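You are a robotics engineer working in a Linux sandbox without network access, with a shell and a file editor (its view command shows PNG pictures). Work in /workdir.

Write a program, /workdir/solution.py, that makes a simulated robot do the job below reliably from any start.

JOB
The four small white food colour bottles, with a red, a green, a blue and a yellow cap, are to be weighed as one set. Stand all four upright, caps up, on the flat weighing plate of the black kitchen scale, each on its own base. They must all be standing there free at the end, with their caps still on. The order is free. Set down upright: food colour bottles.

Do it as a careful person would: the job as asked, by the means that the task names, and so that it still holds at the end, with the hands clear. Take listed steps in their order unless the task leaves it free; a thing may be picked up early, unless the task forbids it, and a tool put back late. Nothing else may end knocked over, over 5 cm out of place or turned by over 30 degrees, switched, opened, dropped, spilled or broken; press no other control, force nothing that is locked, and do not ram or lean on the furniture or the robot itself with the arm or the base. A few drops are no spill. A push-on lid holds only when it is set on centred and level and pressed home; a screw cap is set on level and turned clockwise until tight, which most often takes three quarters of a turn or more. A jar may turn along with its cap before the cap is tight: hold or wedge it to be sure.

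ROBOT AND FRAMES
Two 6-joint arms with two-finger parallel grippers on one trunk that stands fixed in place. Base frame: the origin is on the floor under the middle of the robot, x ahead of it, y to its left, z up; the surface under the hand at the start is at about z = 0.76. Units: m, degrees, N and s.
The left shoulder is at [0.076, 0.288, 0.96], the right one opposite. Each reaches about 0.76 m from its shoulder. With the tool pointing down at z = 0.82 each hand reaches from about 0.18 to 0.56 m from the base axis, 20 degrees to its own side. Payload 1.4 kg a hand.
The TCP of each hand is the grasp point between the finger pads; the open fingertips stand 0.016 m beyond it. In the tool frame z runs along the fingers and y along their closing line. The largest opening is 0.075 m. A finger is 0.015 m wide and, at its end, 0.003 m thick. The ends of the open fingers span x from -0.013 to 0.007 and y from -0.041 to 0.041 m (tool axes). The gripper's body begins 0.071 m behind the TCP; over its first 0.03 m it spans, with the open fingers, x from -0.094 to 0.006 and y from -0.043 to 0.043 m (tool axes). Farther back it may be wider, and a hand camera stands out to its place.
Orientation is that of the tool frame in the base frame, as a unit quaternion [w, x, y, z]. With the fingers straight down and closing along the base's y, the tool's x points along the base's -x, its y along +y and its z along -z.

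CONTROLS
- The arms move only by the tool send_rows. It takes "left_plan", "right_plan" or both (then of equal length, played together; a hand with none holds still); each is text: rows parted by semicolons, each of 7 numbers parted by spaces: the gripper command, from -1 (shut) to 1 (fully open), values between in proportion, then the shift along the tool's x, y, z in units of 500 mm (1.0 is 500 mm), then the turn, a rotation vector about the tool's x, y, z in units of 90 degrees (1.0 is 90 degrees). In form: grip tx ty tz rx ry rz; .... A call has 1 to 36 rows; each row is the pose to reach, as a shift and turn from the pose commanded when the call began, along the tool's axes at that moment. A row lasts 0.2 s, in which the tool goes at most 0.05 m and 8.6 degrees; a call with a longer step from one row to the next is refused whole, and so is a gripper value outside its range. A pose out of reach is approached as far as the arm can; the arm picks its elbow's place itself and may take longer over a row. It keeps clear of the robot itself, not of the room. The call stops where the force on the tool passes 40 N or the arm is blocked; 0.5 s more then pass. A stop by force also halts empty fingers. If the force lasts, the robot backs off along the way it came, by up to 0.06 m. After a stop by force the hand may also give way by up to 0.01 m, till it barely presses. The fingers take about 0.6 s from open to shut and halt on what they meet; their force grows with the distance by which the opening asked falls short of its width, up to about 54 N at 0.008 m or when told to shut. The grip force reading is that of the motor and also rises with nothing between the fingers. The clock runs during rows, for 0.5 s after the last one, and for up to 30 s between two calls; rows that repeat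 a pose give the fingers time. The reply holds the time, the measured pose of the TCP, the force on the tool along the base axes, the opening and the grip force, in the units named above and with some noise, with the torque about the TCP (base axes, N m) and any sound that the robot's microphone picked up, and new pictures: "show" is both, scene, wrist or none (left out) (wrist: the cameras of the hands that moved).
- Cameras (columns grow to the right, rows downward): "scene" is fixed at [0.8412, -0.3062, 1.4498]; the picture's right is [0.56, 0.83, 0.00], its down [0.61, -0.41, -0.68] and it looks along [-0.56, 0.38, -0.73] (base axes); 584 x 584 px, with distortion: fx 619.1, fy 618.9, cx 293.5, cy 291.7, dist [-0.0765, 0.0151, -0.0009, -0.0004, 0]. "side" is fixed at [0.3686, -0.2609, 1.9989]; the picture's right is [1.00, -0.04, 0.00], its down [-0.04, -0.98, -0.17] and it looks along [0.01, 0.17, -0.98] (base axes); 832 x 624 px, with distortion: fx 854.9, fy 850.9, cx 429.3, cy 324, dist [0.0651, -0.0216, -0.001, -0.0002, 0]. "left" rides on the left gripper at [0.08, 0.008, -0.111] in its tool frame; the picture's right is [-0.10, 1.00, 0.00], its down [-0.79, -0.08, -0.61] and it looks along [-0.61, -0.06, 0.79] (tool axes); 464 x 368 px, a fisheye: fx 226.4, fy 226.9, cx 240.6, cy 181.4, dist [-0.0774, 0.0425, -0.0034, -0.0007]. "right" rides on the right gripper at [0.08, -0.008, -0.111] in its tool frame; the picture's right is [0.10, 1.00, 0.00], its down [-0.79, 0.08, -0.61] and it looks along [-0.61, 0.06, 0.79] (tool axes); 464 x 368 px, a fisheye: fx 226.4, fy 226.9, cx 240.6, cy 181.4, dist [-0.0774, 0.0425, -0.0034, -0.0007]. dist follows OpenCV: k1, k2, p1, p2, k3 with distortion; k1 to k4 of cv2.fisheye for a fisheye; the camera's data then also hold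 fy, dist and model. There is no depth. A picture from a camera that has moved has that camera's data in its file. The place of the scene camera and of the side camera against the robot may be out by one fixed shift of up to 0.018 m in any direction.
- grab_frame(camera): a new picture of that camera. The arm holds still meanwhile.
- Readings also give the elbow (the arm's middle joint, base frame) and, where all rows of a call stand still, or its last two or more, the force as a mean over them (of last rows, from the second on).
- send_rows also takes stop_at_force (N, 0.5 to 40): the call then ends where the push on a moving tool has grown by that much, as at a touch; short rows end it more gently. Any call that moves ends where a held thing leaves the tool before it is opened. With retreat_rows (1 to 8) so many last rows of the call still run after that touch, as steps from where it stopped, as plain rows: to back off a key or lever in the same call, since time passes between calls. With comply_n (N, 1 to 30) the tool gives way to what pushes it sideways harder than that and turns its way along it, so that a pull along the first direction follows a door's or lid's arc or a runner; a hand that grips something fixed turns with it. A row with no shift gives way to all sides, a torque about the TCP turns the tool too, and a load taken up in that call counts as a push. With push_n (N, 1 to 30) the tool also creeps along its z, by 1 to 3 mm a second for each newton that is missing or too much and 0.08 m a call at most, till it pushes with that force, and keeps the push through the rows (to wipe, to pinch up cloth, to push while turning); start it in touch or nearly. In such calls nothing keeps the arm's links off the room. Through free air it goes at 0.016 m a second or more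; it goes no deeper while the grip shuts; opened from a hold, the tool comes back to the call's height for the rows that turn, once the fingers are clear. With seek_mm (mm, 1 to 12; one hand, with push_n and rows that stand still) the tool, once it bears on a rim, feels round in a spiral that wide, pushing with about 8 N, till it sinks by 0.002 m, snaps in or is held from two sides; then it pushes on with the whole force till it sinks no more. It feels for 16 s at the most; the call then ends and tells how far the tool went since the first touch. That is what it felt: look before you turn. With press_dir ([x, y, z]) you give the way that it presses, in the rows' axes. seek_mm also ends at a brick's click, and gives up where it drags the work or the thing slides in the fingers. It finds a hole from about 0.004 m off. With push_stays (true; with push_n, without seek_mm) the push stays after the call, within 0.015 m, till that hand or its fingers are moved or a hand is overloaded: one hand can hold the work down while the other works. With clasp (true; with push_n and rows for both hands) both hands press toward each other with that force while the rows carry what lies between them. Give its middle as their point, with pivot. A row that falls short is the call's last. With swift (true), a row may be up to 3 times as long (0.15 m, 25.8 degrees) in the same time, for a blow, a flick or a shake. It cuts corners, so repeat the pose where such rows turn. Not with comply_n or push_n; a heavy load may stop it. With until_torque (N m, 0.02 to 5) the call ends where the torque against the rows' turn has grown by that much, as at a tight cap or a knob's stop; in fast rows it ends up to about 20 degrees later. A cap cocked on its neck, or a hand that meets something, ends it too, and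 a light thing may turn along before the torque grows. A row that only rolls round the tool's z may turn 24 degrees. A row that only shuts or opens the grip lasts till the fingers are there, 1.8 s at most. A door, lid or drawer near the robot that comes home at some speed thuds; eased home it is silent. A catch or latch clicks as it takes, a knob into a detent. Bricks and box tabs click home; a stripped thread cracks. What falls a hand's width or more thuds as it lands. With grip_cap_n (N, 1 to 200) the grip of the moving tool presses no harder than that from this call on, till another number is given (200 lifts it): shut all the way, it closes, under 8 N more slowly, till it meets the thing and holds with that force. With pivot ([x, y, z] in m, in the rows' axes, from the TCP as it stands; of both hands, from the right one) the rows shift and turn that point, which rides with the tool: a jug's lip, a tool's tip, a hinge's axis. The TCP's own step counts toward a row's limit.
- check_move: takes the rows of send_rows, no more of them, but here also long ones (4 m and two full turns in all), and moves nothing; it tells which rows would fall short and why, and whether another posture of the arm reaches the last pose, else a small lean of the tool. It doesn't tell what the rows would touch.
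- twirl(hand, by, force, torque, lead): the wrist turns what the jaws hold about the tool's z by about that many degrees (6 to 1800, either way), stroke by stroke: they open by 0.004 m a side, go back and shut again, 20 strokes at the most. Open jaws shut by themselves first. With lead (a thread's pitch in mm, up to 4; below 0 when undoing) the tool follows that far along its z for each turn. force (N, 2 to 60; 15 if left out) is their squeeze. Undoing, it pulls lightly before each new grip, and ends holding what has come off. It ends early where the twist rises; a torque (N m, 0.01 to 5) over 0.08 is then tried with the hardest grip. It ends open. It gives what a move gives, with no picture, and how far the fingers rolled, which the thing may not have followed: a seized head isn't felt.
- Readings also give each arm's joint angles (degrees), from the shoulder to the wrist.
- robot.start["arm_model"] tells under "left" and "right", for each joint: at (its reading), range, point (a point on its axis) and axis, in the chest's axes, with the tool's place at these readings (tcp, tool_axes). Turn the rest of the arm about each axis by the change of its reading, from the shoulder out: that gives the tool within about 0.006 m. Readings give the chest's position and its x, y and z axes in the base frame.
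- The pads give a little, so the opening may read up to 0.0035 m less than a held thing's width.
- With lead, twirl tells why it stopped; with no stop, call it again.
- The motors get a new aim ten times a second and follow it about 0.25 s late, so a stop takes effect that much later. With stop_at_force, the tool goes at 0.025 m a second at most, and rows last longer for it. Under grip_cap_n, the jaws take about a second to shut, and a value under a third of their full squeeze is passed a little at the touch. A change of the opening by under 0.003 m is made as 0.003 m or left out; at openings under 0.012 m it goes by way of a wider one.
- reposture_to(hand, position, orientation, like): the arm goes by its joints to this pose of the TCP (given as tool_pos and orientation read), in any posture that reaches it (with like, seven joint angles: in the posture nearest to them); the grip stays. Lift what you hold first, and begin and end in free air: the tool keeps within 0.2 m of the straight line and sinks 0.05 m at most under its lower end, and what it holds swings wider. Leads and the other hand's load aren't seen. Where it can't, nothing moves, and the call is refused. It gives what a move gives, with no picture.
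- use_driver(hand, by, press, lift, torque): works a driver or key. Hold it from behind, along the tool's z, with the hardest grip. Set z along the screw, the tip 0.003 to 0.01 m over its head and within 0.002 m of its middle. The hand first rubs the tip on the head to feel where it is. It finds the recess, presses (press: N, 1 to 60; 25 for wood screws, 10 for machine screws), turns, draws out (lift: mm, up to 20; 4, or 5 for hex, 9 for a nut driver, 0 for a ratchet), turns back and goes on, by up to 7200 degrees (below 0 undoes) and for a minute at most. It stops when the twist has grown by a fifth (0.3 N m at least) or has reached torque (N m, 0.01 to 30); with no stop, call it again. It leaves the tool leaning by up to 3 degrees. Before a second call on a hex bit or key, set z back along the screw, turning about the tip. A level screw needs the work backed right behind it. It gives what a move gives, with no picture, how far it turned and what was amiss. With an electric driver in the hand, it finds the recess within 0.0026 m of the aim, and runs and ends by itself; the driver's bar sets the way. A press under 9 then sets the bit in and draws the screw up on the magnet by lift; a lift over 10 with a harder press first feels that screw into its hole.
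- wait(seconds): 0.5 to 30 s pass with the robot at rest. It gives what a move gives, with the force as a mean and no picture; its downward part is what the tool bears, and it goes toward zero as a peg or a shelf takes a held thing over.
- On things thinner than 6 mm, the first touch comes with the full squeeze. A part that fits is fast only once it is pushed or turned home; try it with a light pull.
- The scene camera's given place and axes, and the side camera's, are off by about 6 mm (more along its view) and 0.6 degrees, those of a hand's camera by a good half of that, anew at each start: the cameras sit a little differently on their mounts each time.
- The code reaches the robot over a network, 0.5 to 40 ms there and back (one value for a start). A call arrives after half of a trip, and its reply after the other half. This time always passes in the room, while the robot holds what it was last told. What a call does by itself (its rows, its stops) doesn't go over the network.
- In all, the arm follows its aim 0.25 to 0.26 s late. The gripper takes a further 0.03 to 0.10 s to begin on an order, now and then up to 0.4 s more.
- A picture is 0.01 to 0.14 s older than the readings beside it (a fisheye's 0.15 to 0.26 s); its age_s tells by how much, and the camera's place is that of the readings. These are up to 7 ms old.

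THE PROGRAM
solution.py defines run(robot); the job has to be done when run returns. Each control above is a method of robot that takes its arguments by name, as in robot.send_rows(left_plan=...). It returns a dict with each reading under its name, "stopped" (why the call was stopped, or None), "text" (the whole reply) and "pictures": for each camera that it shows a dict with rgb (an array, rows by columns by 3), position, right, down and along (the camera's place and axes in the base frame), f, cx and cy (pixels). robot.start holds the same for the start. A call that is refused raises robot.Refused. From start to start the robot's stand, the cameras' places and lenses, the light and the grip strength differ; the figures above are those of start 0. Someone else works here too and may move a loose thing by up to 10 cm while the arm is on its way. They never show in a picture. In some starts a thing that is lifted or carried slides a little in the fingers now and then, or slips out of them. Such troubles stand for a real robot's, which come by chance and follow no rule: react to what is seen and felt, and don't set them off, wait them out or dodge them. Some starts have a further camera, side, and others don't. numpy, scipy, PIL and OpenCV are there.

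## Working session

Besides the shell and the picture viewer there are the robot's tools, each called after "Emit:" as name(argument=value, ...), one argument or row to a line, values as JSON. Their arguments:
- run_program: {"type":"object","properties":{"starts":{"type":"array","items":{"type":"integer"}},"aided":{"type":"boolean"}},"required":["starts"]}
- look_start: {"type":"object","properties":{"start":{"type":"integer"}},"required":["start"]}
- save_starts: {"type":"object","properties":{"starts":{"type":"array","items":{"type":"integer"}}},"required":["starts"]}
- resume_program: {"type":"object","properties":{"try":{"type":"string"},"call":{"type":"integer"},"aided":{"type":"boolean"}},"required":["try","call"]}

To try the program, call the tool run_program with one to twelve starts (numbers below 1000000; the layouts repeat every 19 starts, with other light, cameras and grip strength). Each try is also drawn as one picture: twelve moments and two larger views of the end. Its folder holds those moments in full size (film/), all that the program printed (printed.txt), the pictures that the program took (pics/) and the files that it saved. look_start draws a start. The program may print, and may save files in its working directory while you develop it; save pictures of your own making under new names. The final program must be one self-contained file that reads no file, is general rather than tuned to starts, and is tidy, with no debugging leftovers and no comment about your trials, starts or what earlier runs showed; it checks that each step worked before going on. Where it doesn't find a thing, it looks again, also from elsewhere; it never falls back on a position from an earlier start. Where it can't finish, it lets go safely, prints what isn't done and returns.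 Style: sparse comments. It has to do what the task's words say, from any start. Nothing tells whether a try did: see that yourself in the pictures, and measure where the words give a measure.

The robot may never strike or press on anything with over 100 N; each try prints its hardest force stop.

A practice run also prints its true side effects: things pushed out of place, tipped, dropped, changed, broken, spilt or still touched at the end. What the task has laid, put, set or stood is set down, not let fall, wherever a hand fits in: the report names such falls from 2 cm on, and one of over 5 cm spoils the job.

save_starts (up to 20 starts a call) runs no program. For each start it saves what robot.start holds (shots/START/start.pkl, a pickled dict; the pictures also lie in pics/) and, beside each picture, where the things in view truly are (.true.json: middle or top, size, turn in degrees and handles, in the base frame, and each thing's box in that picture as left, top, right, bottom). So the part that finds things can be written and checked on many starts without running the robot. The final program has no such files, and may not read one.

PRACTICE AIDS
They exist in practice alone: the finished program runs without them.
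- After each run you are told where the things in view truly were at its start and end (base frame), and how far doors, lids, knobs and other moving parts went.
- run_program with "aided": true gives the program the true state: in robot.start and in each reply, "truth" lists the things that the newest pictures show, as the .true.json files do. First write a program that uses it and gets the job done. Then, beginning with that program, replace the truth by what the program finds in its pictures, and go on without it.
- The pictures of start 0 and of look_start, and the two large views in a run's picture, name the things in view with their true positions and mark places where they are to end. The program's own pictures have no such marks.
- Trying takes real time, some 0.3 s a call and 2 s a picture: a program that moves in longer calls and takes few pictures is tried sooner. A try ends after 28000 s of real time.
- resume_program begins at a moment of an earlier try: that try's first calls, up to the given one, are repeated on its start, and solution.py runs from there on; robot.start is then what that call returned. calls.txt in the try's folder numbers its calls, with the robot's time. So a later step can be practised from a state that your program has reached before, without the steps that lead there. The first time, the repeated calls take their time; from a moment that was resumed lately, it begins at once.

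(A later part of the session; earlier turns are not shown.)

View /workdir/view/a.png

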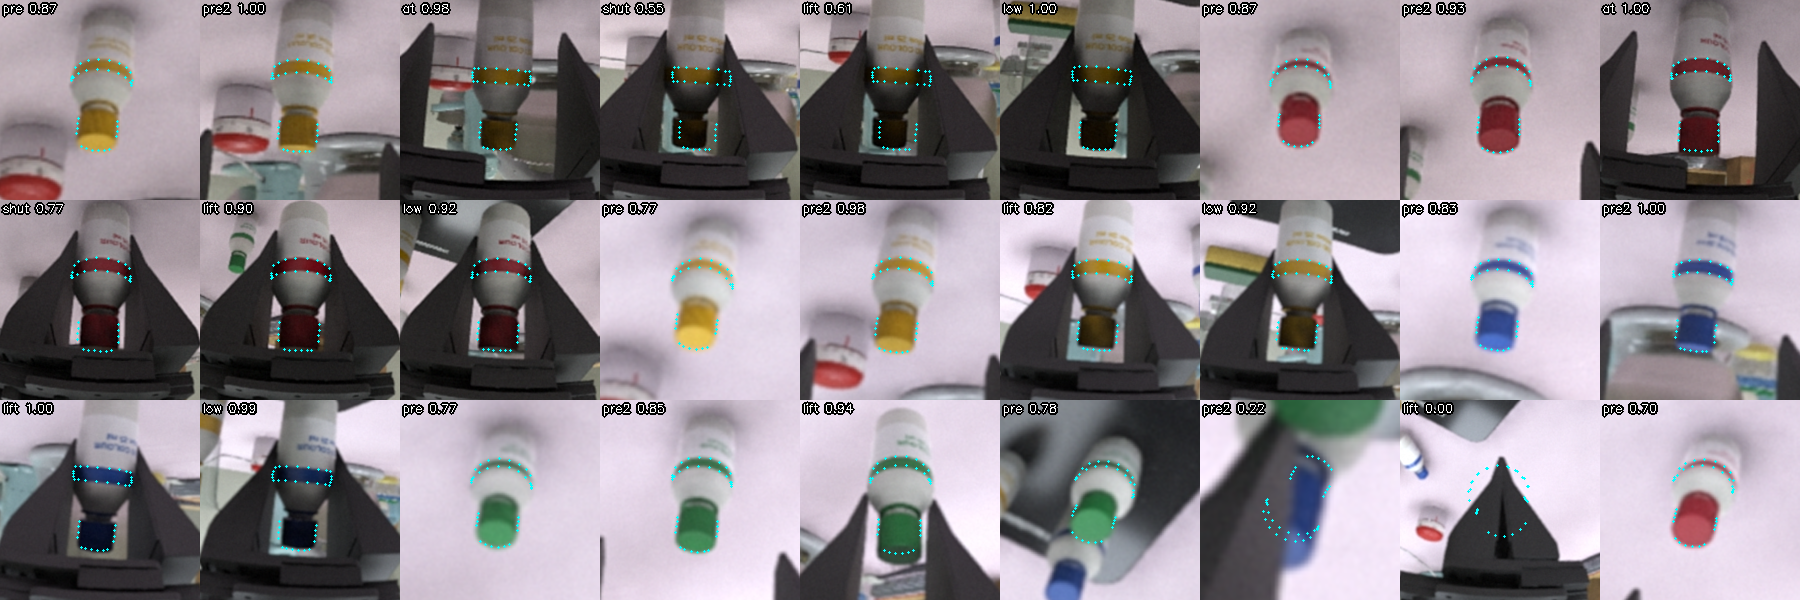

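```bash
cd /workdir && ls -la . src tools && cat src/a_head.py src/b_vision.py
```

```text
.:
total 44
drwxr-xr-x  9 agent agent 4096 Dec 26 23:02 .
drwxr-xr-x 22 root  root  4096 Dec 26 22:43 ..
drwxr-xr-x  2 agent agent 4096 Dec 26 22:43 pics
drwxr-xr-x  9 agent agent 4096 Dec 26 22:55 runs
drwxr-xr-x 41 agent agent 4096 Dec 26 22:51 shots
-rw-r--r--  1 agent agent 4512 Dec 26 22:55 solution.py
drwxr-xr-x  2 agent agent 4096 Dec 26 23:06 src
drwxr-xr-x  3 agent agent 4096 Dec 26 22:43 start0
drwxr-xr-x  2 agent agent 4096 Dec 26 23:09 tools
drwxr-xr-x  2 agent agent 4096 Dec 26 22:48 view

src:
total 40
drwxr-xr-x 2 agent agent  4096 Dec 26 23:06 .
drwxr-xr-x 9 agent agent  4096 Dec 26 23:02 ..
-rw-r--r-- 1 agent agent  2233 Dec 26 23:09 a_head.py
-rw-r--r-- 1 agent agent 16931 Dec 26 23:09 b_vision.py
-rw-r--r-- 1 agent agent  5604 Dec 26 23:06 c_arm.py

tools:
total 52
drwxr-xr-x 2 agent agent 4096 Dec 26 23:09 .
drwxr-xr-x 9 agent agent 4096 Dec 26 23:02 ..
-rw-r--r-- 1 agent agent  706 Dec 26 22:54 camlib.py
-rw-r--r-- 1 agent agent  555 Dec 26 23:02 data.py
-rw-r--r-- 1 agent agent 1866 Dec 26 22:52 exp1.py
-rw-r--r-- 1 agent agent 2686 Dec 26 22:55 exp2.py
-rw-r--r-- 1 agent agent 1826 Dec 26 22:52 explib.py
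-rw-r--r-- 1 agent agent  804 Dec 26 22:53 mont.py
-rw-r--r-- 1 agent agent  674 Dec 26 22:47 summ.py
-rw-r--r-- 1 agent agent 1391 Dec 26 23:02 tv1.py
-rw-r--r-- 1 agent agent 1424 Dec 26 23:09 tv2.py
-rw-r--r-- 1 agent agent 1900 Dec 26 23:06 tv3.py
-rw-r--r-- 1 agent agent 1564 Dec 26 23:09 tv4.py
"""Stand the four food colour bottles on the weighing plate of the kitchen scale."""
import itertools
from dataclasses import dataclass

import cv2
import numpy as np
from scipy import ndimage
from scipy.spatial.transform import Rotation

UP = np.array([0.0, 0.0, 1.0])
TABLE_Z = 0.76

HUES = {'red': -3, 'green': 130, 'blue': -136, 'yellow': 45}
BODY_R, CAP_R = 0.016, 0.010
BAND_LOW, BAND_TOP, SHOULDER, CAP_LOW, CAP_MID, HEIGHT = 0.044, 0.051, 0.055, 0.070, 0.078, 0.086

# The scale's own x axis runs from its display to its far end.
SCALE_HALF = np.array([0.1085, 0.083])
SCALE_CORNER, SCALE_HEIGHT = 0.02, 0.018
PLATE_Z = TABLE_Z + SCALE_HEIGHT
PLATE_MID, PLATE_HALF = np.array([0.018, 0.0]), np.array([0.070, 0.073])
DISPLAY_MID, DISPLAY_HALF = np.array([-0.086, 0.0]), np.array([0.0125, 0.030])


def norm(v):
    return np.linalg.norm(v, axis=-1)


def unit(v):
    return v / (norm(v)[..., None] + 1e-12)


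def dot(a, b):
    return (a * b).sum(-1)


def heading(angle):
    return np.stack([np.cos(angle), np.sin(angle), np.zeros_like(angle, float)], -1)


def bearing(v):
    return np.arctan2(v[..., 1], v[..., 0])


def box_distance(xy, half, corner=0.0):
    """Signed distance from a rounded box that is centred on the origin."""
    over = np.abs(xy) - half + corner
    return norm(np.maximum(over, 0)) + np.minimum(over.max(-1), 0) - corner


@dataclass
class Bottle:
    foot: np.ndarray
    axis: np.ndarray
    score: float = 1.0

    def at(self, height):
        return self.foot + height * self.axis

    @property
    def middle(self):
        return self.at(HEIGHT / 2)

    @property
    def upright(self):
        return self.axis[2] > 0.85


@dataclass
class Scale:
    top: np.ndarray
    yaw: float
    score: float = 1.0

    @property
    def axes(self):
        return heading(self.yaw + np.array([0, np.pi / 2]))

    def local(self, points):
        return (points - self.top) @ self.axes.T

    def world(self, xy):
        return self.top + xy @ self.axes

    def edge_distance(self, points):
        return box_distance(self.local(points), SCALE_HALF, SCALE_CORNER)

    def plate_margin(self, bottle):
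        return -box_distance(self.local(bottle.foot) - PLATE_MID, PLATE_HALF) - BODY_R


# ---------------------------------------------------------------- seeing

class View:
    """A picture with its camera model. `hidden` marks what the robot itself covers."""

    def __init__(self, picture, shift=0.0, tcp=None):
        self.rgb = np.asarray(picture['rgb'], np.float32)[..., :3]
        self.eye = np.asarray(picture['position'], float) + shift
        self.axes = np.array([picture['right'], picture['down'], picture['along']], float)
        self.focal = np.array([picture['f'], picture.get('fy', picture['f'])], float)
        self.centre = np.array([picture['cx'], picture['cy']], float)
        self.dist = np.asarray(picture.get('dist', np.zeros(5)), float)
        self.fisheye = picture.get('model') == 'fisheye'
        self.tcp = tcp
        self.hidden = np.zeros(self.rgb.shape[:2], np.uint8)
        if self.fisheye:
            rows, cols = np.indices(self.hidden.shape)
            self.hidden[np.hypot(cols - self.centre[0], rows - self.centre[1]) > self.focal[0]] = 1

    def project(self, points):
        p = (points - self.eye) @ self.axes.T
        k = self.dist
        if self.fisheye:
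            r = norm(p[..., :2]) + 1e-12
            t = np.minimum(np.arctan2(r, p[..., 2]), 1.6)
            t2 = t * t
            xy = p[..., :2] * (t * (1 + t2 * (k[0] + t2 * (k[1] + t2 * (k[2] + t2 * k[3])))) / r)[..., None]
        else:
            x, y = np.moveaxis(np.clip(p[..., :2] / np.maximum(p[..., 2:], 1e-3), -1.2, 1.2), -1, 0)
            r2 = x * x + y * y
            gain = 1 + r2 * (k[0] + r2 * (k[1] + r2 * k[4]))
            xy = np.stack([x * gain + 2 * k[2] * x * y + k[3] * (r2 + 2 * x * x),
                           y * gain + 2 * k[3] * x * y + k[2] * (r2 + 2 * y * y)], -1)
        return xy * self.focal + self.centre

    def ray(self, pixel):
        xy = ((np.asarray(pixel, float) - self.centre) / self.focal).reshape(1, 1, 2)
        undo = cv2.fisheye.undistortPoints if self.fisheye else cv2.undistortPoints
        return unit(np.append(undo(xy, np.eye(3), self.dist), 1) @ self.axes)

    def slide_to(self, point, z):
        """The point of the same line of sight that lies at height z."""
        sight = point - self.eye
        return self.eye + sight * (z - self.eye[2]) / min(sight[2], -1e-3)

    def hide(self, centres, radii):
        ranges = norm(centres - self.eye)
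        ahead = ((centres - self.eye) @ self.axes[2] > 0) & (ranges > radii + 0.01)
        sizes = self.focal[0] * radii / np.maximum(ranges, 1e-3)
        for (u, v), size in zip(self.project(centres[ahead]), sizes[ahead]):
            cv2.circle(self.hidden, (int(u), int(v)), int(size + 1), 1, -1)

    def shows(self, pixels):
        return sample(self.hidden, pixels, outside=1, order=0) == 0

    def tint(self, colour):
        """Per pixel: a field that is linear across the colour's edges, and the colour's share."""
        r, g, b = np.moveaxis(self.rgb, -1, 0)
        chroma = (r - (g + b) / 2 + 0.866j * (g - b)) * np.exp(-1j * np.radians(HUES[colour]))
        amount = chroma.real - 0.8 * np.abs(chroma.imag)
        value = self.rgb.max(-1)
        return amount - 0.15 * value, np.clip((amount / (value + 12) - 0.13) / 0.15, 0, 1)


def sample(image, pixels, outside=0.0, order=1):
    return ndimage.map_coordinates(image, [pixels[..., 1], pixels[..., 0]], order=order, cval=outside)


def fit_outline(view, field, outline, prior, count, reaches, least_step, masked=False):
    """Fit the parameters of `outline` to the places where `field` falls off outward.

    outline(x) gives the points, the same nudged along the edge, and nudged outward.
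    prior(x) gives residuals in standard deviations. Returns x, which points matched, which show.
    """
    x = np.zeros(count)
    for reach in reaches:
        pixels, ahead, beyond = view.project(outline(x))
        normals = unit((ahead - pixels)[:, ::-1] * [1, -1])
        normals *= np.sign(dot(normals, beyond - pixels))[:, None]
        steps = np.arange(-reach - 1, reach + 1.01, 0.5)
        lines = pixels[:, None] + steps[:, None] * normals[:, None]
        profile = sample(field, lines, outside=np.nan)
        if masked:
            profile[~view.shows(lines)] = np.nan
        fall = profile[:, :-4] - profile[:, 4:]
        shown = np.isfinite(fall[:, fall.shape[1] // 2])
        fall = np.nan_to_num(fall)
        steps = steps[2:-2]
        peak = np.argmax(fall * (1 - 0.4 * np.abs(steps) / reach), 1).clip(1, len(steps) - 2)
        before, best, after = (fall[np.arange(len(peak)), peak + d] for d in (-1, 0, 1))
        offsets = steps[peak] + np.clip(0.25 * (after - before) / np.maximum(2 * best - before - after, 1e-6), -0.5, 0.5)
        found = shown & (best > least_step)
        nudges = x + 1e-4 * np.eye(count)
        slopes = np.array([dot(view.project(outline(n)[0]) - pixels, normals) for n in nudges]).T / 1e-4
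        pull = prior(x)
        pull_slopes = np.array([prior(n) - pull for n in nudges]).T / 1e-4
        noise = max(0.6, reach / 4)
        change = np.zeros(count)
        for spread in (4, 2, 1.5, 1.5):
            weight = found / np.hypot(1, (offsets - slopes @ change) / (spread * noise)) ** 2 / noise
            change = np.linalg.lstsq(np.vstack([slopes * weight[:, None], pull_slopes]),
                                     np.r_[offsets * weight, -pull], rcond=None)[0]
        x = x + change
    return x, found & (np.abs(offsets - slopes @ change) < reaches[-1] - 0.6), shown


def marks(radius, angles, heights, face=0):
    """Points on a bottle as (radius, angle from the side facing the camera, height, face).

    face 1 or -1: on the near or far side when seen from above the cap, swapped from below.
    """
    return np.array([(radius, np.radians(a), h, face) for a in angles for h in np.atleast_1d(heights)])


def edge_marks(points, along, outward):
    return np.stack([points, points + (*along, 0), points + (*outward, 0)])


ARC = (-66, -48, -30, -10, 10, 30, 48, 66)
ROUND, LENGTHWISE = (0, 0.02, 0), (0, 0, 1e-3)
SIDE_EDGES = np.concatenate([
    edge_marks(marks(CAP_R, (-86, 86), (0.073, 0.076, 0.079, 0.082)), LENGTHWISE, (1e-3, 0, 0)),
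    edge_marks(marks(BODY_R, (-85, 85), (0.046, 0.0475, 0.049)), LENGTHWISE, (1e-3, 0, 0)),
    edge_marks(marks(BODY_R, ARC, BAND_TOP), ROUND, (0, 0, 1e-3)),
    edge_marks(marks(BODY_R, ARC, BAND_LOW), ROUND, (0, 0, -1e-3))], 1)
FREE_EDGES = np.hstack([SIDE_EDGES, edge_marks(marks(CAP_R - 0.0005, ARC[1:-1], HEIGHT, -1), ROUND, (1e-3, 0, 1e-3))])
HELD_EDGES = np.hstack([SIDE_EDGES, edge_marks(marks(CAP_R, ARC[1:-1], CAP_LOW), ROUND, (0, 0, -1e-3))])
CAP_PATCH = np.vstack([marks(0.007, (-90, 0, 90), (0.074, 0.082), 1), marks(0.007, (-45, 0, 45), 0.084, -1)])
BY_CAP_PATCH = np.vstack([marks(0.0135, (-90, 90), (0.074, 0.079, 0.084)), marks(0.013, (-50, 0, 50), 0.089, -1)])
SHOULDER_PATCH = marks(0.015, (-50, -25, 0, 25, 50), 0.058)
BAND_PATCH = marks(BODY_R, ARC, (BAND_LOW + BAND_TOP) / 2)
LABEL_PATCH = np.vstack([marks(BODY_R, ARC[1:-1], 0.038), marks(0.021, (-90, 90), 0.047)])


def on_bottle(points, foot, axis, eye):
    foot, axis = foot[..., None, :], axis[..., None, :]
    sight = eye - foot - CAP_MID * axis
    rise = dot(sight, axis)[..., None]
    front = unit(sight - rise * axis)
    radius, angle, height, face = np.moveaxis(points[..., None], -2, 0)
    flip = np.where(face == 0, 1, face * np.sign(rise))
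    return foot + height * axis + radius * (np.cos(angle) * flip * front + np.sin(angle) * np.cross(axis, front))


def bottle_scores(view, tint, foot, axis):
    """How well a coloured cap, a white shoulder and a coloured band show at these poses (0 to 1)."""
    def means(patch):
        pixels = view.project(on_bottle(patch, foot, axis, view.eye))
        return [sample(image, pixels).mean(-1) for image in tint]

    cap, by_cap, shoulder, band, label = map(means, (CAP_PATCH, BY_CAP_PATCH, SHOULDER_PATCH, BAND_PATCH, LABEL_PATCH))
    white = (shoulder[0] + label[0]) / 2
    contrast = (band[0] - white) / np.maximum(cap[0] - white, 10)
    sight = foot + BAND_TOP * axis - view.eye
    thickness = (BAND_TOP - BAND_LOW) * view.focal[0] * norm(np.cross(sight, axis)) / dot(sight, sight)
    banded = np.clip((contrast + 0.06) / (np.clip(0.2 * thickness - 0.2, 0, 0.8) + 0.1), 0, 1)
    return np.clip(cap[1] - 0.7 * by_cap[1], 0, 1) * (1 - np.maximum(shoulder[1], label[1])) * (0.25 + 0.75 * banded)


def refine_bottle(view, tint, guess, edges, hold_place, hold_axis):
    """Fit a bottle's pose; the rows of the two matrices tie its shift and its lean to the guess."""
    across = np.linalg.svd(guess.axis[None])[2][1:]

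    def pose(x):
        axis = unit(guess.axis + x[3:] @ across)
        return guess.middle + x[:3] - HEIGHT / 2 * axis, axis

    size = view.focal[0] / norm(guess.middle - view.eye)
    reaches = np.maximum(np.array([0.003, 0.003, 0.002, 0.001]) * size, 2).round()
    x = fit_outline(view, tint[0], lambda x: on_bottle(edges, *pose(x), view.eye),
                    lambda x: np.r_[hold_place @ x[:3], hold_axis @ (x[3:] @ across)], 5, reaches, 6)[0]
    return Bottle(*pose(x), float(bottle_scores(view, tint, *pose(x))))


def find_held(view, colour, tool, before):
    """Where the bottle sits between the fingers now, in the tool's axes."""
    tint = view.tint(colour)
    slides, shifts, turns = np.array(list(itertools.product(
        np.arange(-0.014, 0.06, 0.002), np.arange(-0.012, 0.0121, 0.004), np.radians(np.arange(-42, 43, 6))))).T
    side = np.cross((0, 1, 0), before.axis)
    axes = np.cos(turns)[:, None] * before.axis + np.sin(turns)[:, None] * side
    middles = before.middle + (slides[:, None] * -UP) @ tool.R * (1, 0, 1) + shifts[:, None] * side
    feet, axes = tool.world(middles - HEIGHT / 2 * axes), axes @ tool.R.T
    scores = bottle_scores(view, tint, feet, axes)
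    best = np.argmax(scores * (1 - 0.4 * np.abs(turns)) * (1 - 10 * np.abs(shifts)))
    guess = Bottle(feet[best], axes[best])
    found = refine_bottle(view, tint, guess, HELD_EDGES, tool.R.T / [[0.008], [0.005], [0.008]],
                          tool.R.T / [[0.1], [0.03], [0.1]])
    return tool.relative(found)


def cap_spots(view, share):
    """Lines of sight to round spots of the colour, each with the range at which it has a cap's size."""
    depth = cv2.distanceTransform((cv2.blur(share, (3, 3)) > 0.5).astype(np.uint8), cv2.DIST_L2, cv2.DIST_MASK_PRECISE)
    peaks, count = ndimage.label((depth > 2) & (depth >= cv2.dilate(depth, np.ones((7, 7))) - 0.3))
    for index, box in enumerate(ndimage.find_objects(peaks), 1):
        rows, cols = np.nonzero(peaks[box] == index)
        pixel = cols.mean() + box[1].start, rows.mean() + box[0].start
        yield view.ray(pixel), view.focal[0] * CAP_R / depth[box].max()


def find_bottles(view, colour):
    """The bottles of this colour that stand or lie at table height in the view, best first."""
    tint = view.tint(colour)
    axes = np.vstack([UP, heading(np.radians(np.arange(0, 360, 12)))])
    levels = TABLE_Z + np.where(axes[:, 2] > 0, CAP_MID, BODY_R)
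    found = []
    for ray, reach in cap_spots(view, tint[1]):
        if view.tcp is None:
            ranges = (levels[:, None] + SCALE_HEIGHT / 2 - view.eye[2]) / min(ray[2], -0.01)
            likely = np.abs(np.log(ranges / reach)) < 0.45
        else:
            ranges = np.tile(reach * np.geomspace(0.66, 1.25, 12), (len(axes), 1))
            likely = np.abs(view.eye[2] + ranges * ray[2] - levels[:, None] - SCALE_HEIGHT / 2) < 0.025 + 0.11 * ranges
            likely &= ranges < 0.5
        caps = view.eye + ranges[..., None] * ray
        likely &= (caps[..., 0] > 0.1) & (norm(caps[..., :2]) < 0.95)
        for family in (axes[:, 2] > 0, axes[:, 2] == 0):
            which, step = np.nonzero(likely & family[:, None])
            if not len(which):
                continue
            lifts = np.array([-0.002, 0.001, 0.004, 0.007])[:, None, None]
            feet = caps[which, step] + (lifts - CAP_MID) * axes[which]
            scores = bottle_scores(view, tint, feet, axes[which])
            lift, best = np.unravel_index(scores.argmax(), scores.shape)
            if scores.max() > 0.2:
                guess = Bottle(feet[lift, best], axes[which[best]])
                height, lean = (0.003, 0.01) if view.tcp is None else (0.03, 0.05)
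                leans = np.array([lean, lean, lean] if guess.upright else [0.2, 0.2, 0.05])
                found.append(refine_bottle(view, tint, guess, FREE_EDGES,
                                           np.diag(1 / np.array([0.03, 0.03, height])), np.diag(1 / leans)))
    return sorted(found, key=lambda bottle: -bottle.score)


def scale_rim(spacing=0.01):
    """Points round the scale's top and their outward directions, in its own axes."""
    inner = SCALE_HALF - SCALE_CORNER
    points, normals = [], []
    for quarter, signs in enumerate(((1, 1), (-1, 1), (-1, -1), (1, -1))):
        corner = inner * signs
        for out in heading(np.radians(90 * quarter + np.array([15, 45, 75])))[:, :2]:
            points.append(corner + SCALE_CORNER * out)
            normals.append(out)
        out, along = heading(np.radians(90 * quarter + np.array([90, 180])))[:, :2]
        for step in np.arange(spacing / 2, 2 * abs(inner @ along), spacing):
            points.append(corner + SCALE_CORNER * out + step * along)
            normals.append(out)
    return np.array(points), np.array(normals)


RIM, RIM_OUT = scale_rim()


def display_contrast(view, scale):
    """How much lighter and greener the display's place is than the same place at the other end."""
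    grid = np.array(list(itertools.product((-0.6, 0, 0.6), np.linspace(-0.8, 0.8, 7)))) * DISPLAY_HALF + DISPLAY_MID
    lit = view.rgb @ np.float32([-2, 5, -2])
    levels = []
    for sign in (1, -1):
        pixels = view.project(scale.world(sign * grid))
        shown = view.shows(pixels)
        levels.append(np.percentile(sample(lit, pixels[shown]), 70) if shown.sum() > 5 else np.nan)
    return np.nan_to_num((levels[0] - levels[1]) / max(levels[0], levels[1], 1))


def refine_scale(view, guess):
    """Fit the rim. A hand camera's tilt about its TCP is fitted along with it and taken out."""
    on_hand = view.tcp is not None
    pivot = view.tcp if on_hand else view.eye
    spread = np.array([0.03, 0.03, 0.012, 0.06, 0.06, 0.2] if on_hand else [0.03, 0.03, 3e-4, 2e-4, 2e-4, 0.2])

    def outline(x):
        scale = Scale(guess.top + x[:3], guess.yaw + x[5])
        rim, out = scale.world(RIM), RIM_OUT @ scale.axes
        # Where the rim faces the camera, the dark side wall lies under it.
        rim = rim - np.where(dot(view.eye - rim, out) > 0, 0.7 * SCALE_HEIGHT, 0)[:, None] * UP
        points = np.stack([rim, rim + 1e-3 * np.cross(UP, out), rim + 1e-3 * out])
        return pivot + (points - pivot) @ Rotation.from_rotvec([x[3], x[4], 0]).as_matrix()

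    grey = view.rgb.mean(-1)
    size = view.focal[0] / norm(guess.top - view.eye)
    reaches = np.maximum(np.array([0.016, 0.012, 0.008, 0.006, 0.006]) * size, 3).round()
    x, matched, shown = fit_outline(view, -grey, outline, lambda x: x / spread, 6, reaches,
                                    0.1 * np.percentile(grey, 80), masked=True)
    return Scale(guess.top + x[:3], guess.yaw + x[5], matched.sum() / (0.75 * shown.sum() + 0.25 * len(shown)))


def find_scale(view, near=None):
    """The scale as a dark slab of the right outline on a lighter table, or None."""
    cell = 0.005
    middle, span = (np.array([0.5, 0.0]), (0.5, 0.7)) if near is None else (near.top[:2], (0.28, 0.28))
    xs, ys = (middle[i] + np.arange(-span[i], span[i], cell) for i in (0, 1))
    pixels = view.project(np.stack(np.meshgrid(xs, ys, [PLATE_Z], indexing='ij'), -1)[:, :, 0])
    shown = view.shows(pixels)
    if shown.sum() < 500:
        return None
    grey = sample(view.rgb.mean(-1), pixels)
    light = np.where(shown, np.clip(4 * grey / np.percentile(grey[shown], 85) - 2.3, -1, 1), 0).astype(np.float32)
    offsets = np.stack(np.meshgrid(*[np.arange(-32, 33) * cell] * 2, [0], indexing='ij'), -1)[:, :, 0]
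    peaks = []
    for yaw in np.radians(np.arange(-90, 90, 5)):
        rim = Scale(np.zeros(3), yaw).edge_distance(offsets)
        inside, outside = (rim < -0.002) & (rim > -0.022), (rim > 0.004) & (rim < 0.024)
        kernel = np.float32(outside / outside.sum() - inside / inside.sum())
        match = cv2.filter2D(light, -1, kernel, borderType=cv2.BORDER_CONSTANT)
        i, j = np.unravel_index(match.argmax(), match.shape)
        peaks.append(Scale(np.array([xs[i], ys[j], PLATE_Z]), yaw, match[i, j]))
    guess = max(peaks, key=lambda peak: peak.score)
    if guess.score < 0.5:
        return None
    scale = refine_scale(view, guess)
    usual = bearing(scale.top) if near is None else near.yaw
    if display_contrast(view, guess) + (0.2 if near is None else 0.8) * np.cos(scale.yaw - usual) < 0:
        scale.yaw += np.pi
    return scale
```

```bash
cd /workdir && cat src/c_arm.py && cat tools/explib.py tools/exp2.py
```

```text
# ---------------------------------------------------------------- the arms' shape and reach

@dataclass
class Pose:
    """One or many poses of a tool: positions (..., 3) and axes as columns (..., 3, 3)."""
    p: np.ndarray
    R: np.ndarray

    def __getitem__(self, index):
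        return Pose(self.p[index], self.R[index])

    def moved(self, shift):
        p = self.p + shift
        return Pose(p, np.broadcast_to(self.R, p.shape + (3,)))

    def world(self, points):
        return self.p[..., None, :] + points @ np.swapaxes(self.R, -1, -2)

    def carry(self, bottle):
        """A bottle that is given in the tool's axes, in the base frame."""
        return Bottle(self.p + self.R @ bottle.foot, self.R @ bottle.axis, bottle.score)

    def relative(self, bottle):
        return Bottle((bottle.foot - self.p) @ self.R, bottle.axis @ self.R, bottle.score)


def tool_axes(toward, tilt, up=UP):
    """Fingers pointing against `up`, leaning by `tilt` toward `toward`, closing across both."""
    tilt = np.asarray(tilt, float)[..., None]
    z = toward * np.sin(tilt) - up * np.cos(tilt)
    y = np.broadcast_to(np.cross(up, toward), z.shape)
    return np.stack([np.cross(y, z), y, z], -1)


def between(start, end, count):
    """`count` poses from just after `start` up to `end`."""
    turn = Rotation.from_matrix(start.R.T @ end.R).as_rotvec()
    parts = np.arange(1, count + 1)[:, None] / count
    return Pose(start.p + parts * (end.p - start.p), start.R @ Rotation.from_rotvec(parts * turn).as_matrix())


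def steps_between(start, end, shift, turn):
    angle = np.degrees(Rotation.from_matrix(start.R.T @ end.R).magnitude())
    return max(1, int(np.ceil(max(norm(end.p - start.p) / shift, angle / turn))))


def rod(start, end, count):
    return np.linspace(start, end, count) / 1000


def hand_spheres(width):
    """The hand as spheres (x, y, z, radius) in the tool's axes; y is first taken from a finger's pad."""
    finger = np.vstack([
        rod((3, 2, 13, 3), (2, 4, -18, 5), 5), rod((-10, 2, 13, 3), (-19, 4, -18, 5), 5),
        rod((-8, 4, -8, 5), (-8, 5, -20, 5), 2), rod((0, 7, -28, 7), (-5, 12, -58, 12), 4),
        rod((-12, 7, -28, 7), (-22, 12, -58, 12), 4), rod((-24, 6, -28, 6), (-42, 12, -58, 12), 4),
        rod((-56, 12, -64, 9), (-87, 12, -66, 8), 3)]) + (0, width / 2, 0, 0)
    body = [rod((x, -29, -86, 17), (x, 29, -86, 17), 4) for x in (-8, -32, -56, -80)]
    wrist = rod((-44, 0, -110, 33), (-44, 0, -170, 36), 4)
    camera = np.vstack([rod((86, -8, -119, 20), (86, 8, -119, 20), 2), rod((0, 0, -124, 11), (66, 0, -122, 13), 6)])
    return np.vstack([finger, finger * (1, -1, 1, 1), *body, wrist, camera])


class Linkage:
    """Closed-form kinematics of one arm, with its dimensions taken from the robot's own model."""

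    def __init__(self, model, chest):
        points, axes = np.array(model['point']), np.array(model['axis'])
        at = np.radians(model['at'])
        self.base = chest + np.r_[points[0, :2], points[1, 2]]
        self.offset = norm(points[1, :2] - points[0, :2])
        upper, fore = points[3] - points[1], points[4] - points[3]
        self.upper, self.fore = norm(upper), norm(fore)
        self.straight = at[3] - np.arccos(dot(unit(upper), unit(fore)))
        wrist = points[5] + axes[5] * dot(points[4] - points[5], axes[5])
        self.neck = norm(wrist - points[4])
        self.tool = np.array(model['tool_axes']) @ (np.array(model['tcp']) - wrist)
        self.limits = np.radians(model['range'])[[1, 3, 4, 5, 6]]

    def solve(self, pose):
        """The least margin to a joint limit or to the stretched arm (radians), and the joints' places."""
        wrist = pose.p - pose.R @ self.tool
        azimuth = bearing(wrist - self.base)
        out, across = heading(azimuth), heading(azimuth + np.pi / 2)
        z = pose.R[..., 2]
        lean = dot(z, across)
        neck = unit(z - lean[..., None] * across)
        knuckle = wrist - self.neck * neck
        shoulder = self.base + self.offset * out
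        r, h = dot(knuckle - shoulder, out), (knuckle - shoulder)[..., 2]
        cosine = (r * r + h * h - self.upper ** 2 - self.fore ** 2) / (2 * self.upper * self.fore)
        bend = np.arccos(np.clip(cosine, -1, 1))
        lift = np.arctan2(r, h) - np.arctan2(self.fore * np.sin(bend), self.upper + self.fore * np.cos(bend))
        pitch = np.pi - np.arctan2(dot(neck, out), -neck[..., 2]) - lift - bend - self.straight
        roll = np.arccos(np.clip(dot(pose.R[..., 1], unit(across - lean[..., None] * z)), -1, 1))
        angles = np.stack([lift, bend + self.straight, pitch, np.arccos(np.clip(lean, -1, 1)), roll], -1)
        margin = np.minimum(angles - self.limits[:, 0], self.limits[:, 1] - angles).min(-1)
        margin = np.minimum(np.minimum(margin, 0.5 * (bend - 0.2)), np.radians(110) - np.abs(azimuth))
        elbow = shoulder + self.upper * (np.sin(lift)[..., None] * out + np.cos(lift)[..., None] * UP)
        motor = wrist + 0.06 * np.cross(neck, across)
        return margin, (shoulder, elbow, knuckle, wrist, motor)

    def spheres(self, pose, width):
        """Centres (..., n, 3) and radii (n) of the hand and the wrist."""
        hand = hand_spheres(width)
        joints = np.stack(self.solve(pose)[1][2:], -2)
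        return np.concatenate([pose.world(hand[:, :3]), joints], -2), np.r_[hand[:, 3], 0.05, 0.04, 0.042]

    def links(self, pose):
        shoulder, elbow, knuckle = self.solve(pose)[1][:3]
        centres = np.vstack([np.linspace(shoulder, elbow, 8), np.linspace(elbow, knuckle, 8)])
        return centres, np.full(len(centres), 0.045)


import pickle
import numpy as np
from scipy.spatial.transform import Rotation as Rot
np.set_printoptions(precision=4, suppress=True, linewidth=200)
LOG=[]
def tool_frame(az, tilt):
    u=np.array([np.cos(az),np.sin(az),0]); y=np.array([-u[1],u[0],0])
    z=u*np.sin(tilt)+np.array([0,0,-np.cos(tilt)])
    return np.column_stack([np.cross(y,z),y,z])
class Hand:
    def __init__(s,robot,side):
        s.robot=robot;s.side=side;s.grip=1.0;s.read(robot.start);s.cp,s.cR=s.p.copy(),s.R.copy()
        s.base=np.array([0.06,0.3 if side=='left' else -0.3,0.96])
    def read(s,r,tag=''):
        s.r=r;s.p=np.array(r[s.side+'_tool_pos']);o=list(r[s.side+'_orientation']);s.R=Rot.from_quat(o[1:]+o[:1]).as_matrix()
        LOG.append((tag,r))
    def go(s,p=None,R=None,grip=None,speed=0.03,turn=6,hold=1,tag='',**kw):
        p=s.cp if p is None else np.array(p);R=s.cR if R is None else R
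        if grip is not None: s.grip=grip
        t=s.cR.T@(p-s.cp);w=Rot.from_matrix(s.cR.T@R).as_rotvec(degrees=True)
        n=max(1,int(np.ceil(max(np.linalg.norm(t)/speed,np.linalg.norm(w)/turn))))
        rows=[[s.grip,*(t*k/0.5),*(w*k/90)] for k in list(np.arange(1,n+1)/n)+[1]*hold]
        r=s.robot.send_rows(**{s.side+'_plan':'; '.join(' '.join('%.5f'%v for v in row) for row in rows)},**kw)
        s.cp,s.cR=p,R;s.read(r,tag);s.show(tag);return r
    def show(s,tag):
        r=s.r
        print(f"{tag:10s} t={r['clock']:.1f} p={s.p} err={(s.p-s.cp)*1000} rot={Rot.from_matrix(s.R@s.cR.T).as_rotvec(degrees=True).round(1)} F={r[s.side+'_contact_force']} w={r[s.side+'_width']} g={r[s.side+'_gripper_force']} q={r[s.side+'_joint angles']} stop={r['stopped']}")
    def snap(s,cam=None,tag=''):
        r=s.robot.grab_frame(camera=cam or s.side);LOG.append((tag,r));return r
def dump():
    pickle.dump(LOG,open('log.pkl','wb'))
KNOWN={}
def note(r,tag,held=None):
    for t in r['truth']:
        if 'centre' not in t or t['name']=='lid': continue
        v=np.r_[t['centre'],t.get('tilt',0)/1000]
        if t['name'] in KNOWN and np.abs(v-KNOWN[t['name']]).max()>0.006 and not (held and held in t['name']): print('  MOVED',tag,r.get('clock'),t['name'],KNOWN[t['name']],'->',v,t.get('yaw'))
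        KNOWN[t['name']]=v
def run(robot):
    L=Hand(robot,'left');H=Hand(robot,'right');note(robot.start,'start')
    held=[None]
    def show(tag):
        r=H.r;note(r,tag,held[0])
        if held[0]:
            v=KNOWN[held[0]+' food colour bottle'];print('   ',tag,r['clock'],'in tool',(H.R.T@(v[:3]-H.p)*1000).round(0),'tilt',v[3]*1000,'z',v[2],'w',r['right_width'],r['right_gripper_force'],r['stopped'],[l for l in r['text'].split('\n') if not l.startswith(('left','right','chest','clock'))])
    H.show=show;L.show=lambda t:note(L.r,t)
    L.go([0.30,0.36,1.0],tag='park')
    try:
      for col,slot in (('yellow',(1,-1)),('blue',(1,1)),('green',(-1,-1)),('red',(-1,1))):
       for attempt in range(3):
        name=col+' food colour bottle'
        if KNOWN[name][3]>0.01: print('lying',col);break
        b=KNOWN[name][:3].copy();b[2]+=0.002
        az=np.arctan2(b[1]+0.3,b[0]-0.06);d=np.hypot(b[1]+0.3,b[0]-0.06)
        tilt=np.interp(d,[.45,.49,.595,.655,.705],[15,15,30,45,60]);R=tool_frame(az,np.radians(tilt))
        print(col,b,'tilt',tilt)
        H.go(b-0.08*R[:,2]+[0,0,0.07],R,grip=1,tag='pre');H.snap(tag='pre')
        H.go(b-0.05*R[:,2]+[0,0,0.02],tag='pre2');H.snap(tag='pre2')
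        if np.linalg.norm(KNOWN[name][:2]-b[:2])>0.005: H.go(H.cp+[0,0,.07],tag='up');continue
        H.go(b-[0,0,.004],speed=0.015,tag='at');held[0]=col
        H.go(grip=-1,hold=2,tag='shut',grip_cap_n=25)
        h=0.045 if col in('yellow','blue') else 0.12
        H.go(H.cp+[0,0,h+.01],tag='lift');H.snap(tag='lift')
        s=KNOWN['kitchen scale'];t=s[:3]+[0.018+slot[0]*.033,slot[1]*.033,0.009+0.043]
        az=np.arctan2(t[1]+0.3,t[0]-0.06);R=tool_frame(az,np.radians(tilt))
        if H.r['right_width']>0.02: H.go(t+[0,0,h-.018+.005],R,tag='over')
        if H.r['right_width']>0.02: H.go(t+[0,0,0.01],tag='low');H.snap(tag='low')
        if H.r['right_width']>0.02: H.go(t-[0,0,0.014],speed=0.006,tag='down')
        ok=H.r['right_width']>0.02
        H.go(grip=0.5,hold=2,tag='open');held[0]=None
        H.go(H.cp-0.03*R[:,2]+[0,0,0.04],tag='out');H.go(H.cp+[0,0,0.06],grip=1,tag='up')
        if ok: break
        H.snap(tag='lost');H.snap('scene');H.snap('side')
      H.go([0.25,-0.4,1.0],tool_frame(0,0),tag='park');H.snap('scene',tag='end');H.snap('side',tag='end')
    finally:
      dump()
```

```bash
cd /workdir && cat tools/tv3.py tools/tv4.py tools/data.py tools/mont.py && cat runs/004_start2/printed.txt | head -70; ls runs/004_start2
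```

```text
import sys,time;sys.path.insert(0,'tools')
exec(open('src/a_head.py').read()+open('src/b_vision.py').read()+open('src/c_arm.py').read())
from data import *
from mont import mont
np.set_printoptions(precision=1,suppress=True,linewidth=200)
def pose_of(r,h):
    o=list(r[h+'_orientation']);return Pose(np.array(r[h+'_tool_pos']),Rotation.from_quat(o[1:]+o[:1]).as_matrix())
def mkview(pic,cam,r,st):
    v=View(pic,tcp=np.array(r[cam+'_tool_pos']) if cam in('left','right') else None)
    for h in('left','right'):
        L=Linkage(st['arm_model'][h],np.array(st['chest position']));p=pose_of(r,h);c,rad=L.spheres(p,r[h+'_width'])
        if cam==h: n=len(hand_spheres(0))-8;v.hide(c[:n],rad[:n]+.004)
        else:
            c2,r2=L.links(p);v.hide(np.vstack([c,c2]),np.r_[rad,r2]+.02)
    return v
if __name__=='__main__':
  S={};ims=[];t0=time.time();n=0
  for s,cam,pic,st,th,vis in starts():
    v=mkview(pic,cam,st,st);sc=find_scale(v);n+=1
    if s in(0,13): 
        im=v.rgb[...,::-1].astype(np.uint8).copy();im[v.hidden>0,1]+=60;ims.append(im)
    t=np.array(th['kitchen scale']['centre'])+[0,0,.009]
    S.setdefault(cam,[]).append((s,*((sc.top-t)*1000),np.degrees(sc.yaw),sc.score) if sc else (s,0,0,0,0,-1))
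  print('time',(time.time()-t0)/n)
  mont(ims,4,'view/a.png',(464,400))
  for k,v in S.items():
    a=np.array(v);ok=(a[:,5]>0)&(np.abs(a[:,1:3]).max(1)<40)&(np.abs(a[:,4])<10)
    print(k,'found',ok.sum(),'none',(a[:,5]<0).sum(),'mean',a[ok,1:5].mean(0),'sd',a[ok,1:5].std(0),'max',np.abs(a[ok,1:5]).max(0),'score',np.percentile(a[ok,5],[0,10,50,90])*100)
    for x in a[~ok&(a[:,5]>=0)]: print('    wrong',x[:5],round(x[5],2))
  st=pickle.load(open('shots/0/start.pkl','rb'))
  for h in('left','right'):
    L=Linkage(st['arm_model'][h],np.array(st['chest position']));m,j=L.solve(pose_of(st,h));print(np.degrees(m),j[1]*1000,st[h+'_elbow'],j[4]*1000,np.degrees(L.straight))
import sys;sys.path.insert(0,'tools')
from tv3 import *
from tv2 import crop
np.set_printoptions(precision=1,suppress=True,linewidth=200)
ims=[]
for run in ['003_start0']+[f'004_start{i}' for i in (1,2,3,6)]:
    log=pickle.load(open(f'runs/{run}/log.pkl','rb'));st=log[0][1];last=st;line=''
    for tag,r in log:
        if 'right_tool_pos' in r: last=r
        if tag not in('pre','pre2','at','lift','low','shut') or 'right' not in r.get('pictures',{}) or 'right_tool_pos' in r: continue
        pic=r['pictures']['right'];v=mkview(pic,'right',last,st);P=pose_of(last,'right');th={t['name']:t for t in r['truth']}
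        n=min([k for k in th if 'bottle' in k],key=lambda k:norm(np.array(th[k]['centre'])-P.p-(0.1*P.R[:,2] if 'pre' in tag else 0)));c=n.split()[0];t=np.array(th[n]['centre'])
        if tag=='pre': print(line);line=f'{run[-1]} {c[0]}'
        if tag in('pre','pre2','at'):
            f=find_bottles(v,c)
            if not f: line+=f' {tag} none';continue
            b=f[0];line+=f' {tag} {(b.at(.0415)-t)*1000} lean{np.degrees(b.axis[:2])} s{b.score:.2f}';ax=b.axis
        else:
            if tag in('lift','shut'):
                a=np.array([-1,0,-1])*[P.R[2,0]*-1,0,P.R[2,2]*-1];a=unit(P.R[2]*[1,0,1]);bf=Bottle(-0.04*a,a)
            h=find_held(v,c,P,bf);b=P.carry(h);line+=f' |{tag} {(b.at(.0415)-t)*1000} rot{np.degrees(np.cross(bf.axis,h.axis))[1]:.0f}/{th[n]["tilt"]} y{h.middle[1]*1000:.1f} s{b.score:.2f}'
        if run[-1] in '03': ims.append(crop(v,b,f'{tag} {b.score:.2f}',200))
    print(line)
mont(ims[:27],9,'view/a.png')
import pickle,json,glob,os,numpy as np
def starts(ids=None):
    for s in (ids or sorted(int(x) for x in os.listdir('shots'))):
        st=pickle.load(open(f'shots/{s}/start.pkl','rb'));th={}
        for f in glob.glob(f'shots/{s}/pics/*.true.json'):
            for t in json.load(open(f))['things']:
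                if t['name']!='lid': th[t['name']]=t
        for cam,pic in st['pictures'].items():
            vis={t['name']:t.get('box') for t in json.load(open(f'shots/{s}/pics/000_{cam}.true.json'))['things']}
            yield s,cam,pic,st,th,vis
import cv2,numpy as np,sys,glob,os
def mont(ims,cols,out,size=None):
    if size: ims=[cv2.resize(i,size,interpolation=cv2.INTER_AREA if i.shape[1]>size[0] else cv2.INTER_CUBIC) for i in ims]
    h=max(i.shape[0] for i in ims);w=max(i.shape[1] for i in ims)
    rows=(len(ims)+cols-1)//cols;c=np.zeros((rows*h,cols*w,3),np.uint8)
    for k,i in enumerate(ims): c[k//cols*h:k//cols*h+i.shape[0],k%cols*w:k%cols*w+i.shape[1]]=i
    cv2.imwrite(out,c)
if __name__=='__main__':
    cols=int(sys.argv[1]);w=int(sys.argv[2]);ims=[]
    for f in sys.argv[3:]:
        i=cv2.imread(f);i=cv2.resize(i,(w,int(i.shape[0]*w/i.shape[1])),interpolation=cv2.INTER_AREA if i.shape[1]>w else cv2.INTER_CUBIC);cv2.putText(i,os.path.basename(f)[:-4],(3,14),0,.5,(0,255,255),1);ims.append(i)
    mont(ims,cols,'view/a.png')
yellow [ 0.58  -0.07   0.803] tilt 26.22782271902572
    shut 11.5 in tool [3. 4. 1.] tilt 0.0 z 0.802 w 0.0308 20.6 None []
    lift 12.7 in tool [4. 4. 3.] tilt 3.0 z 0.833 w 0.0308 20.4 None []
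    over 14.6 in tool [3. 4. 1.] tilt 1.0 z 0.848 w 0.0308 20.2 None []
    low 15.5 in tool [2. 4. 0.] tilt 0.0 z 0.837 w 0.0308 20.7 None []
    down 17.3 in tool [ 1.  4. -0.] tilt 2.0 z 0.82 w 0.0308 19.7 None []
    open 18.6 in tool [-4.  4. -3.] tilt 0.0 z 0.819 w 0.0559 0.1 None []
blue [0.58  0.04  0.803] tilt 36.57224567009067
    shut 30.0 in tool [-0.  5.  0.] tilt 0.0 z 0.802 w 0.0311 20.6 None []
    lift 31.1 in tool [1. 6. 1.] tilt 2.0 z 0.829 w 0.0311 21.2 None []
    over 33.5 in tool [-1.  5. -1.] tilt 1.0 z 0.849 w 0.0311 20.9 None []
    low 34.4 in tool [-1.  5. -1.] tilt 0.0 z 0.835 w 0.0311 21.6 None []
    down 36.2 in tool [-2.  5. -2.] tilt 1.0 z 0.82 w 0.0311 20.9 None []
    open 37.5 in tool [-3.  4. -1.] tilt 0.0 z 0.819 w 0.0561 0.1 None []
green [0.44  0.08  0.803] tilt 21.771593385968018
    shut 48.9 in tool [2. 8. 1.] tilt 0.0 z 0.802 w 0.0301 24.3 None []
    lift 50.7 in tool [-2.  6. -0.] tilt 0.0 z 0.927 w 0.0301 24.2 None []
    over 53.4 in tool [ 4.  4. -1.] tilt 1.0 z 0.926 w 0.0301 24.0 None []
    low 54.9 in tool [ 3.  2. -1.] tilt 0.0 z 0.835 w 0.0301 23.9 None []
    down 56.7 in tool [ 2.  3. -2.] tilt 2.0 z 0.82 w 0.0301 24.0 None []
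    open 58.0 in tool [-4.  2. -5.] tilt 0.0 z 0.819 w 0.0561 0.0 None []
red [0.31  0.04  0.803] tilt 15.0
    shut 69.6 in tool [ 3.  9. -1.] tilt 0.0 z 0.802 w 0.0301 22.6 None []
    lift 71.4 in tool [3. 9. 1.] tilt 2.0 z 0.918 w 0.0301 22.5 None []
    over 73.5 in tool [ 5.  5. -2.] tilt 1.0 z 0.926 w 0.0301 23.2 None []
    low 75.0 in tool [ 5.  4. -3.] tilt 0.0 z 0.834 w 0.0301 23.1 None []
    down 76.8 in tool [ 5.  4. -3.] tilt 0.0 z 0.819 w 0.0301 23.0 None []
    open 78.1 in tool [ 5.  4. -7.] tilt 0.0 z 0.819 w 0.0561 0.1 None []
calls.txt
film
film.png
log.pkl
pics
printed.txt
solution.py
```

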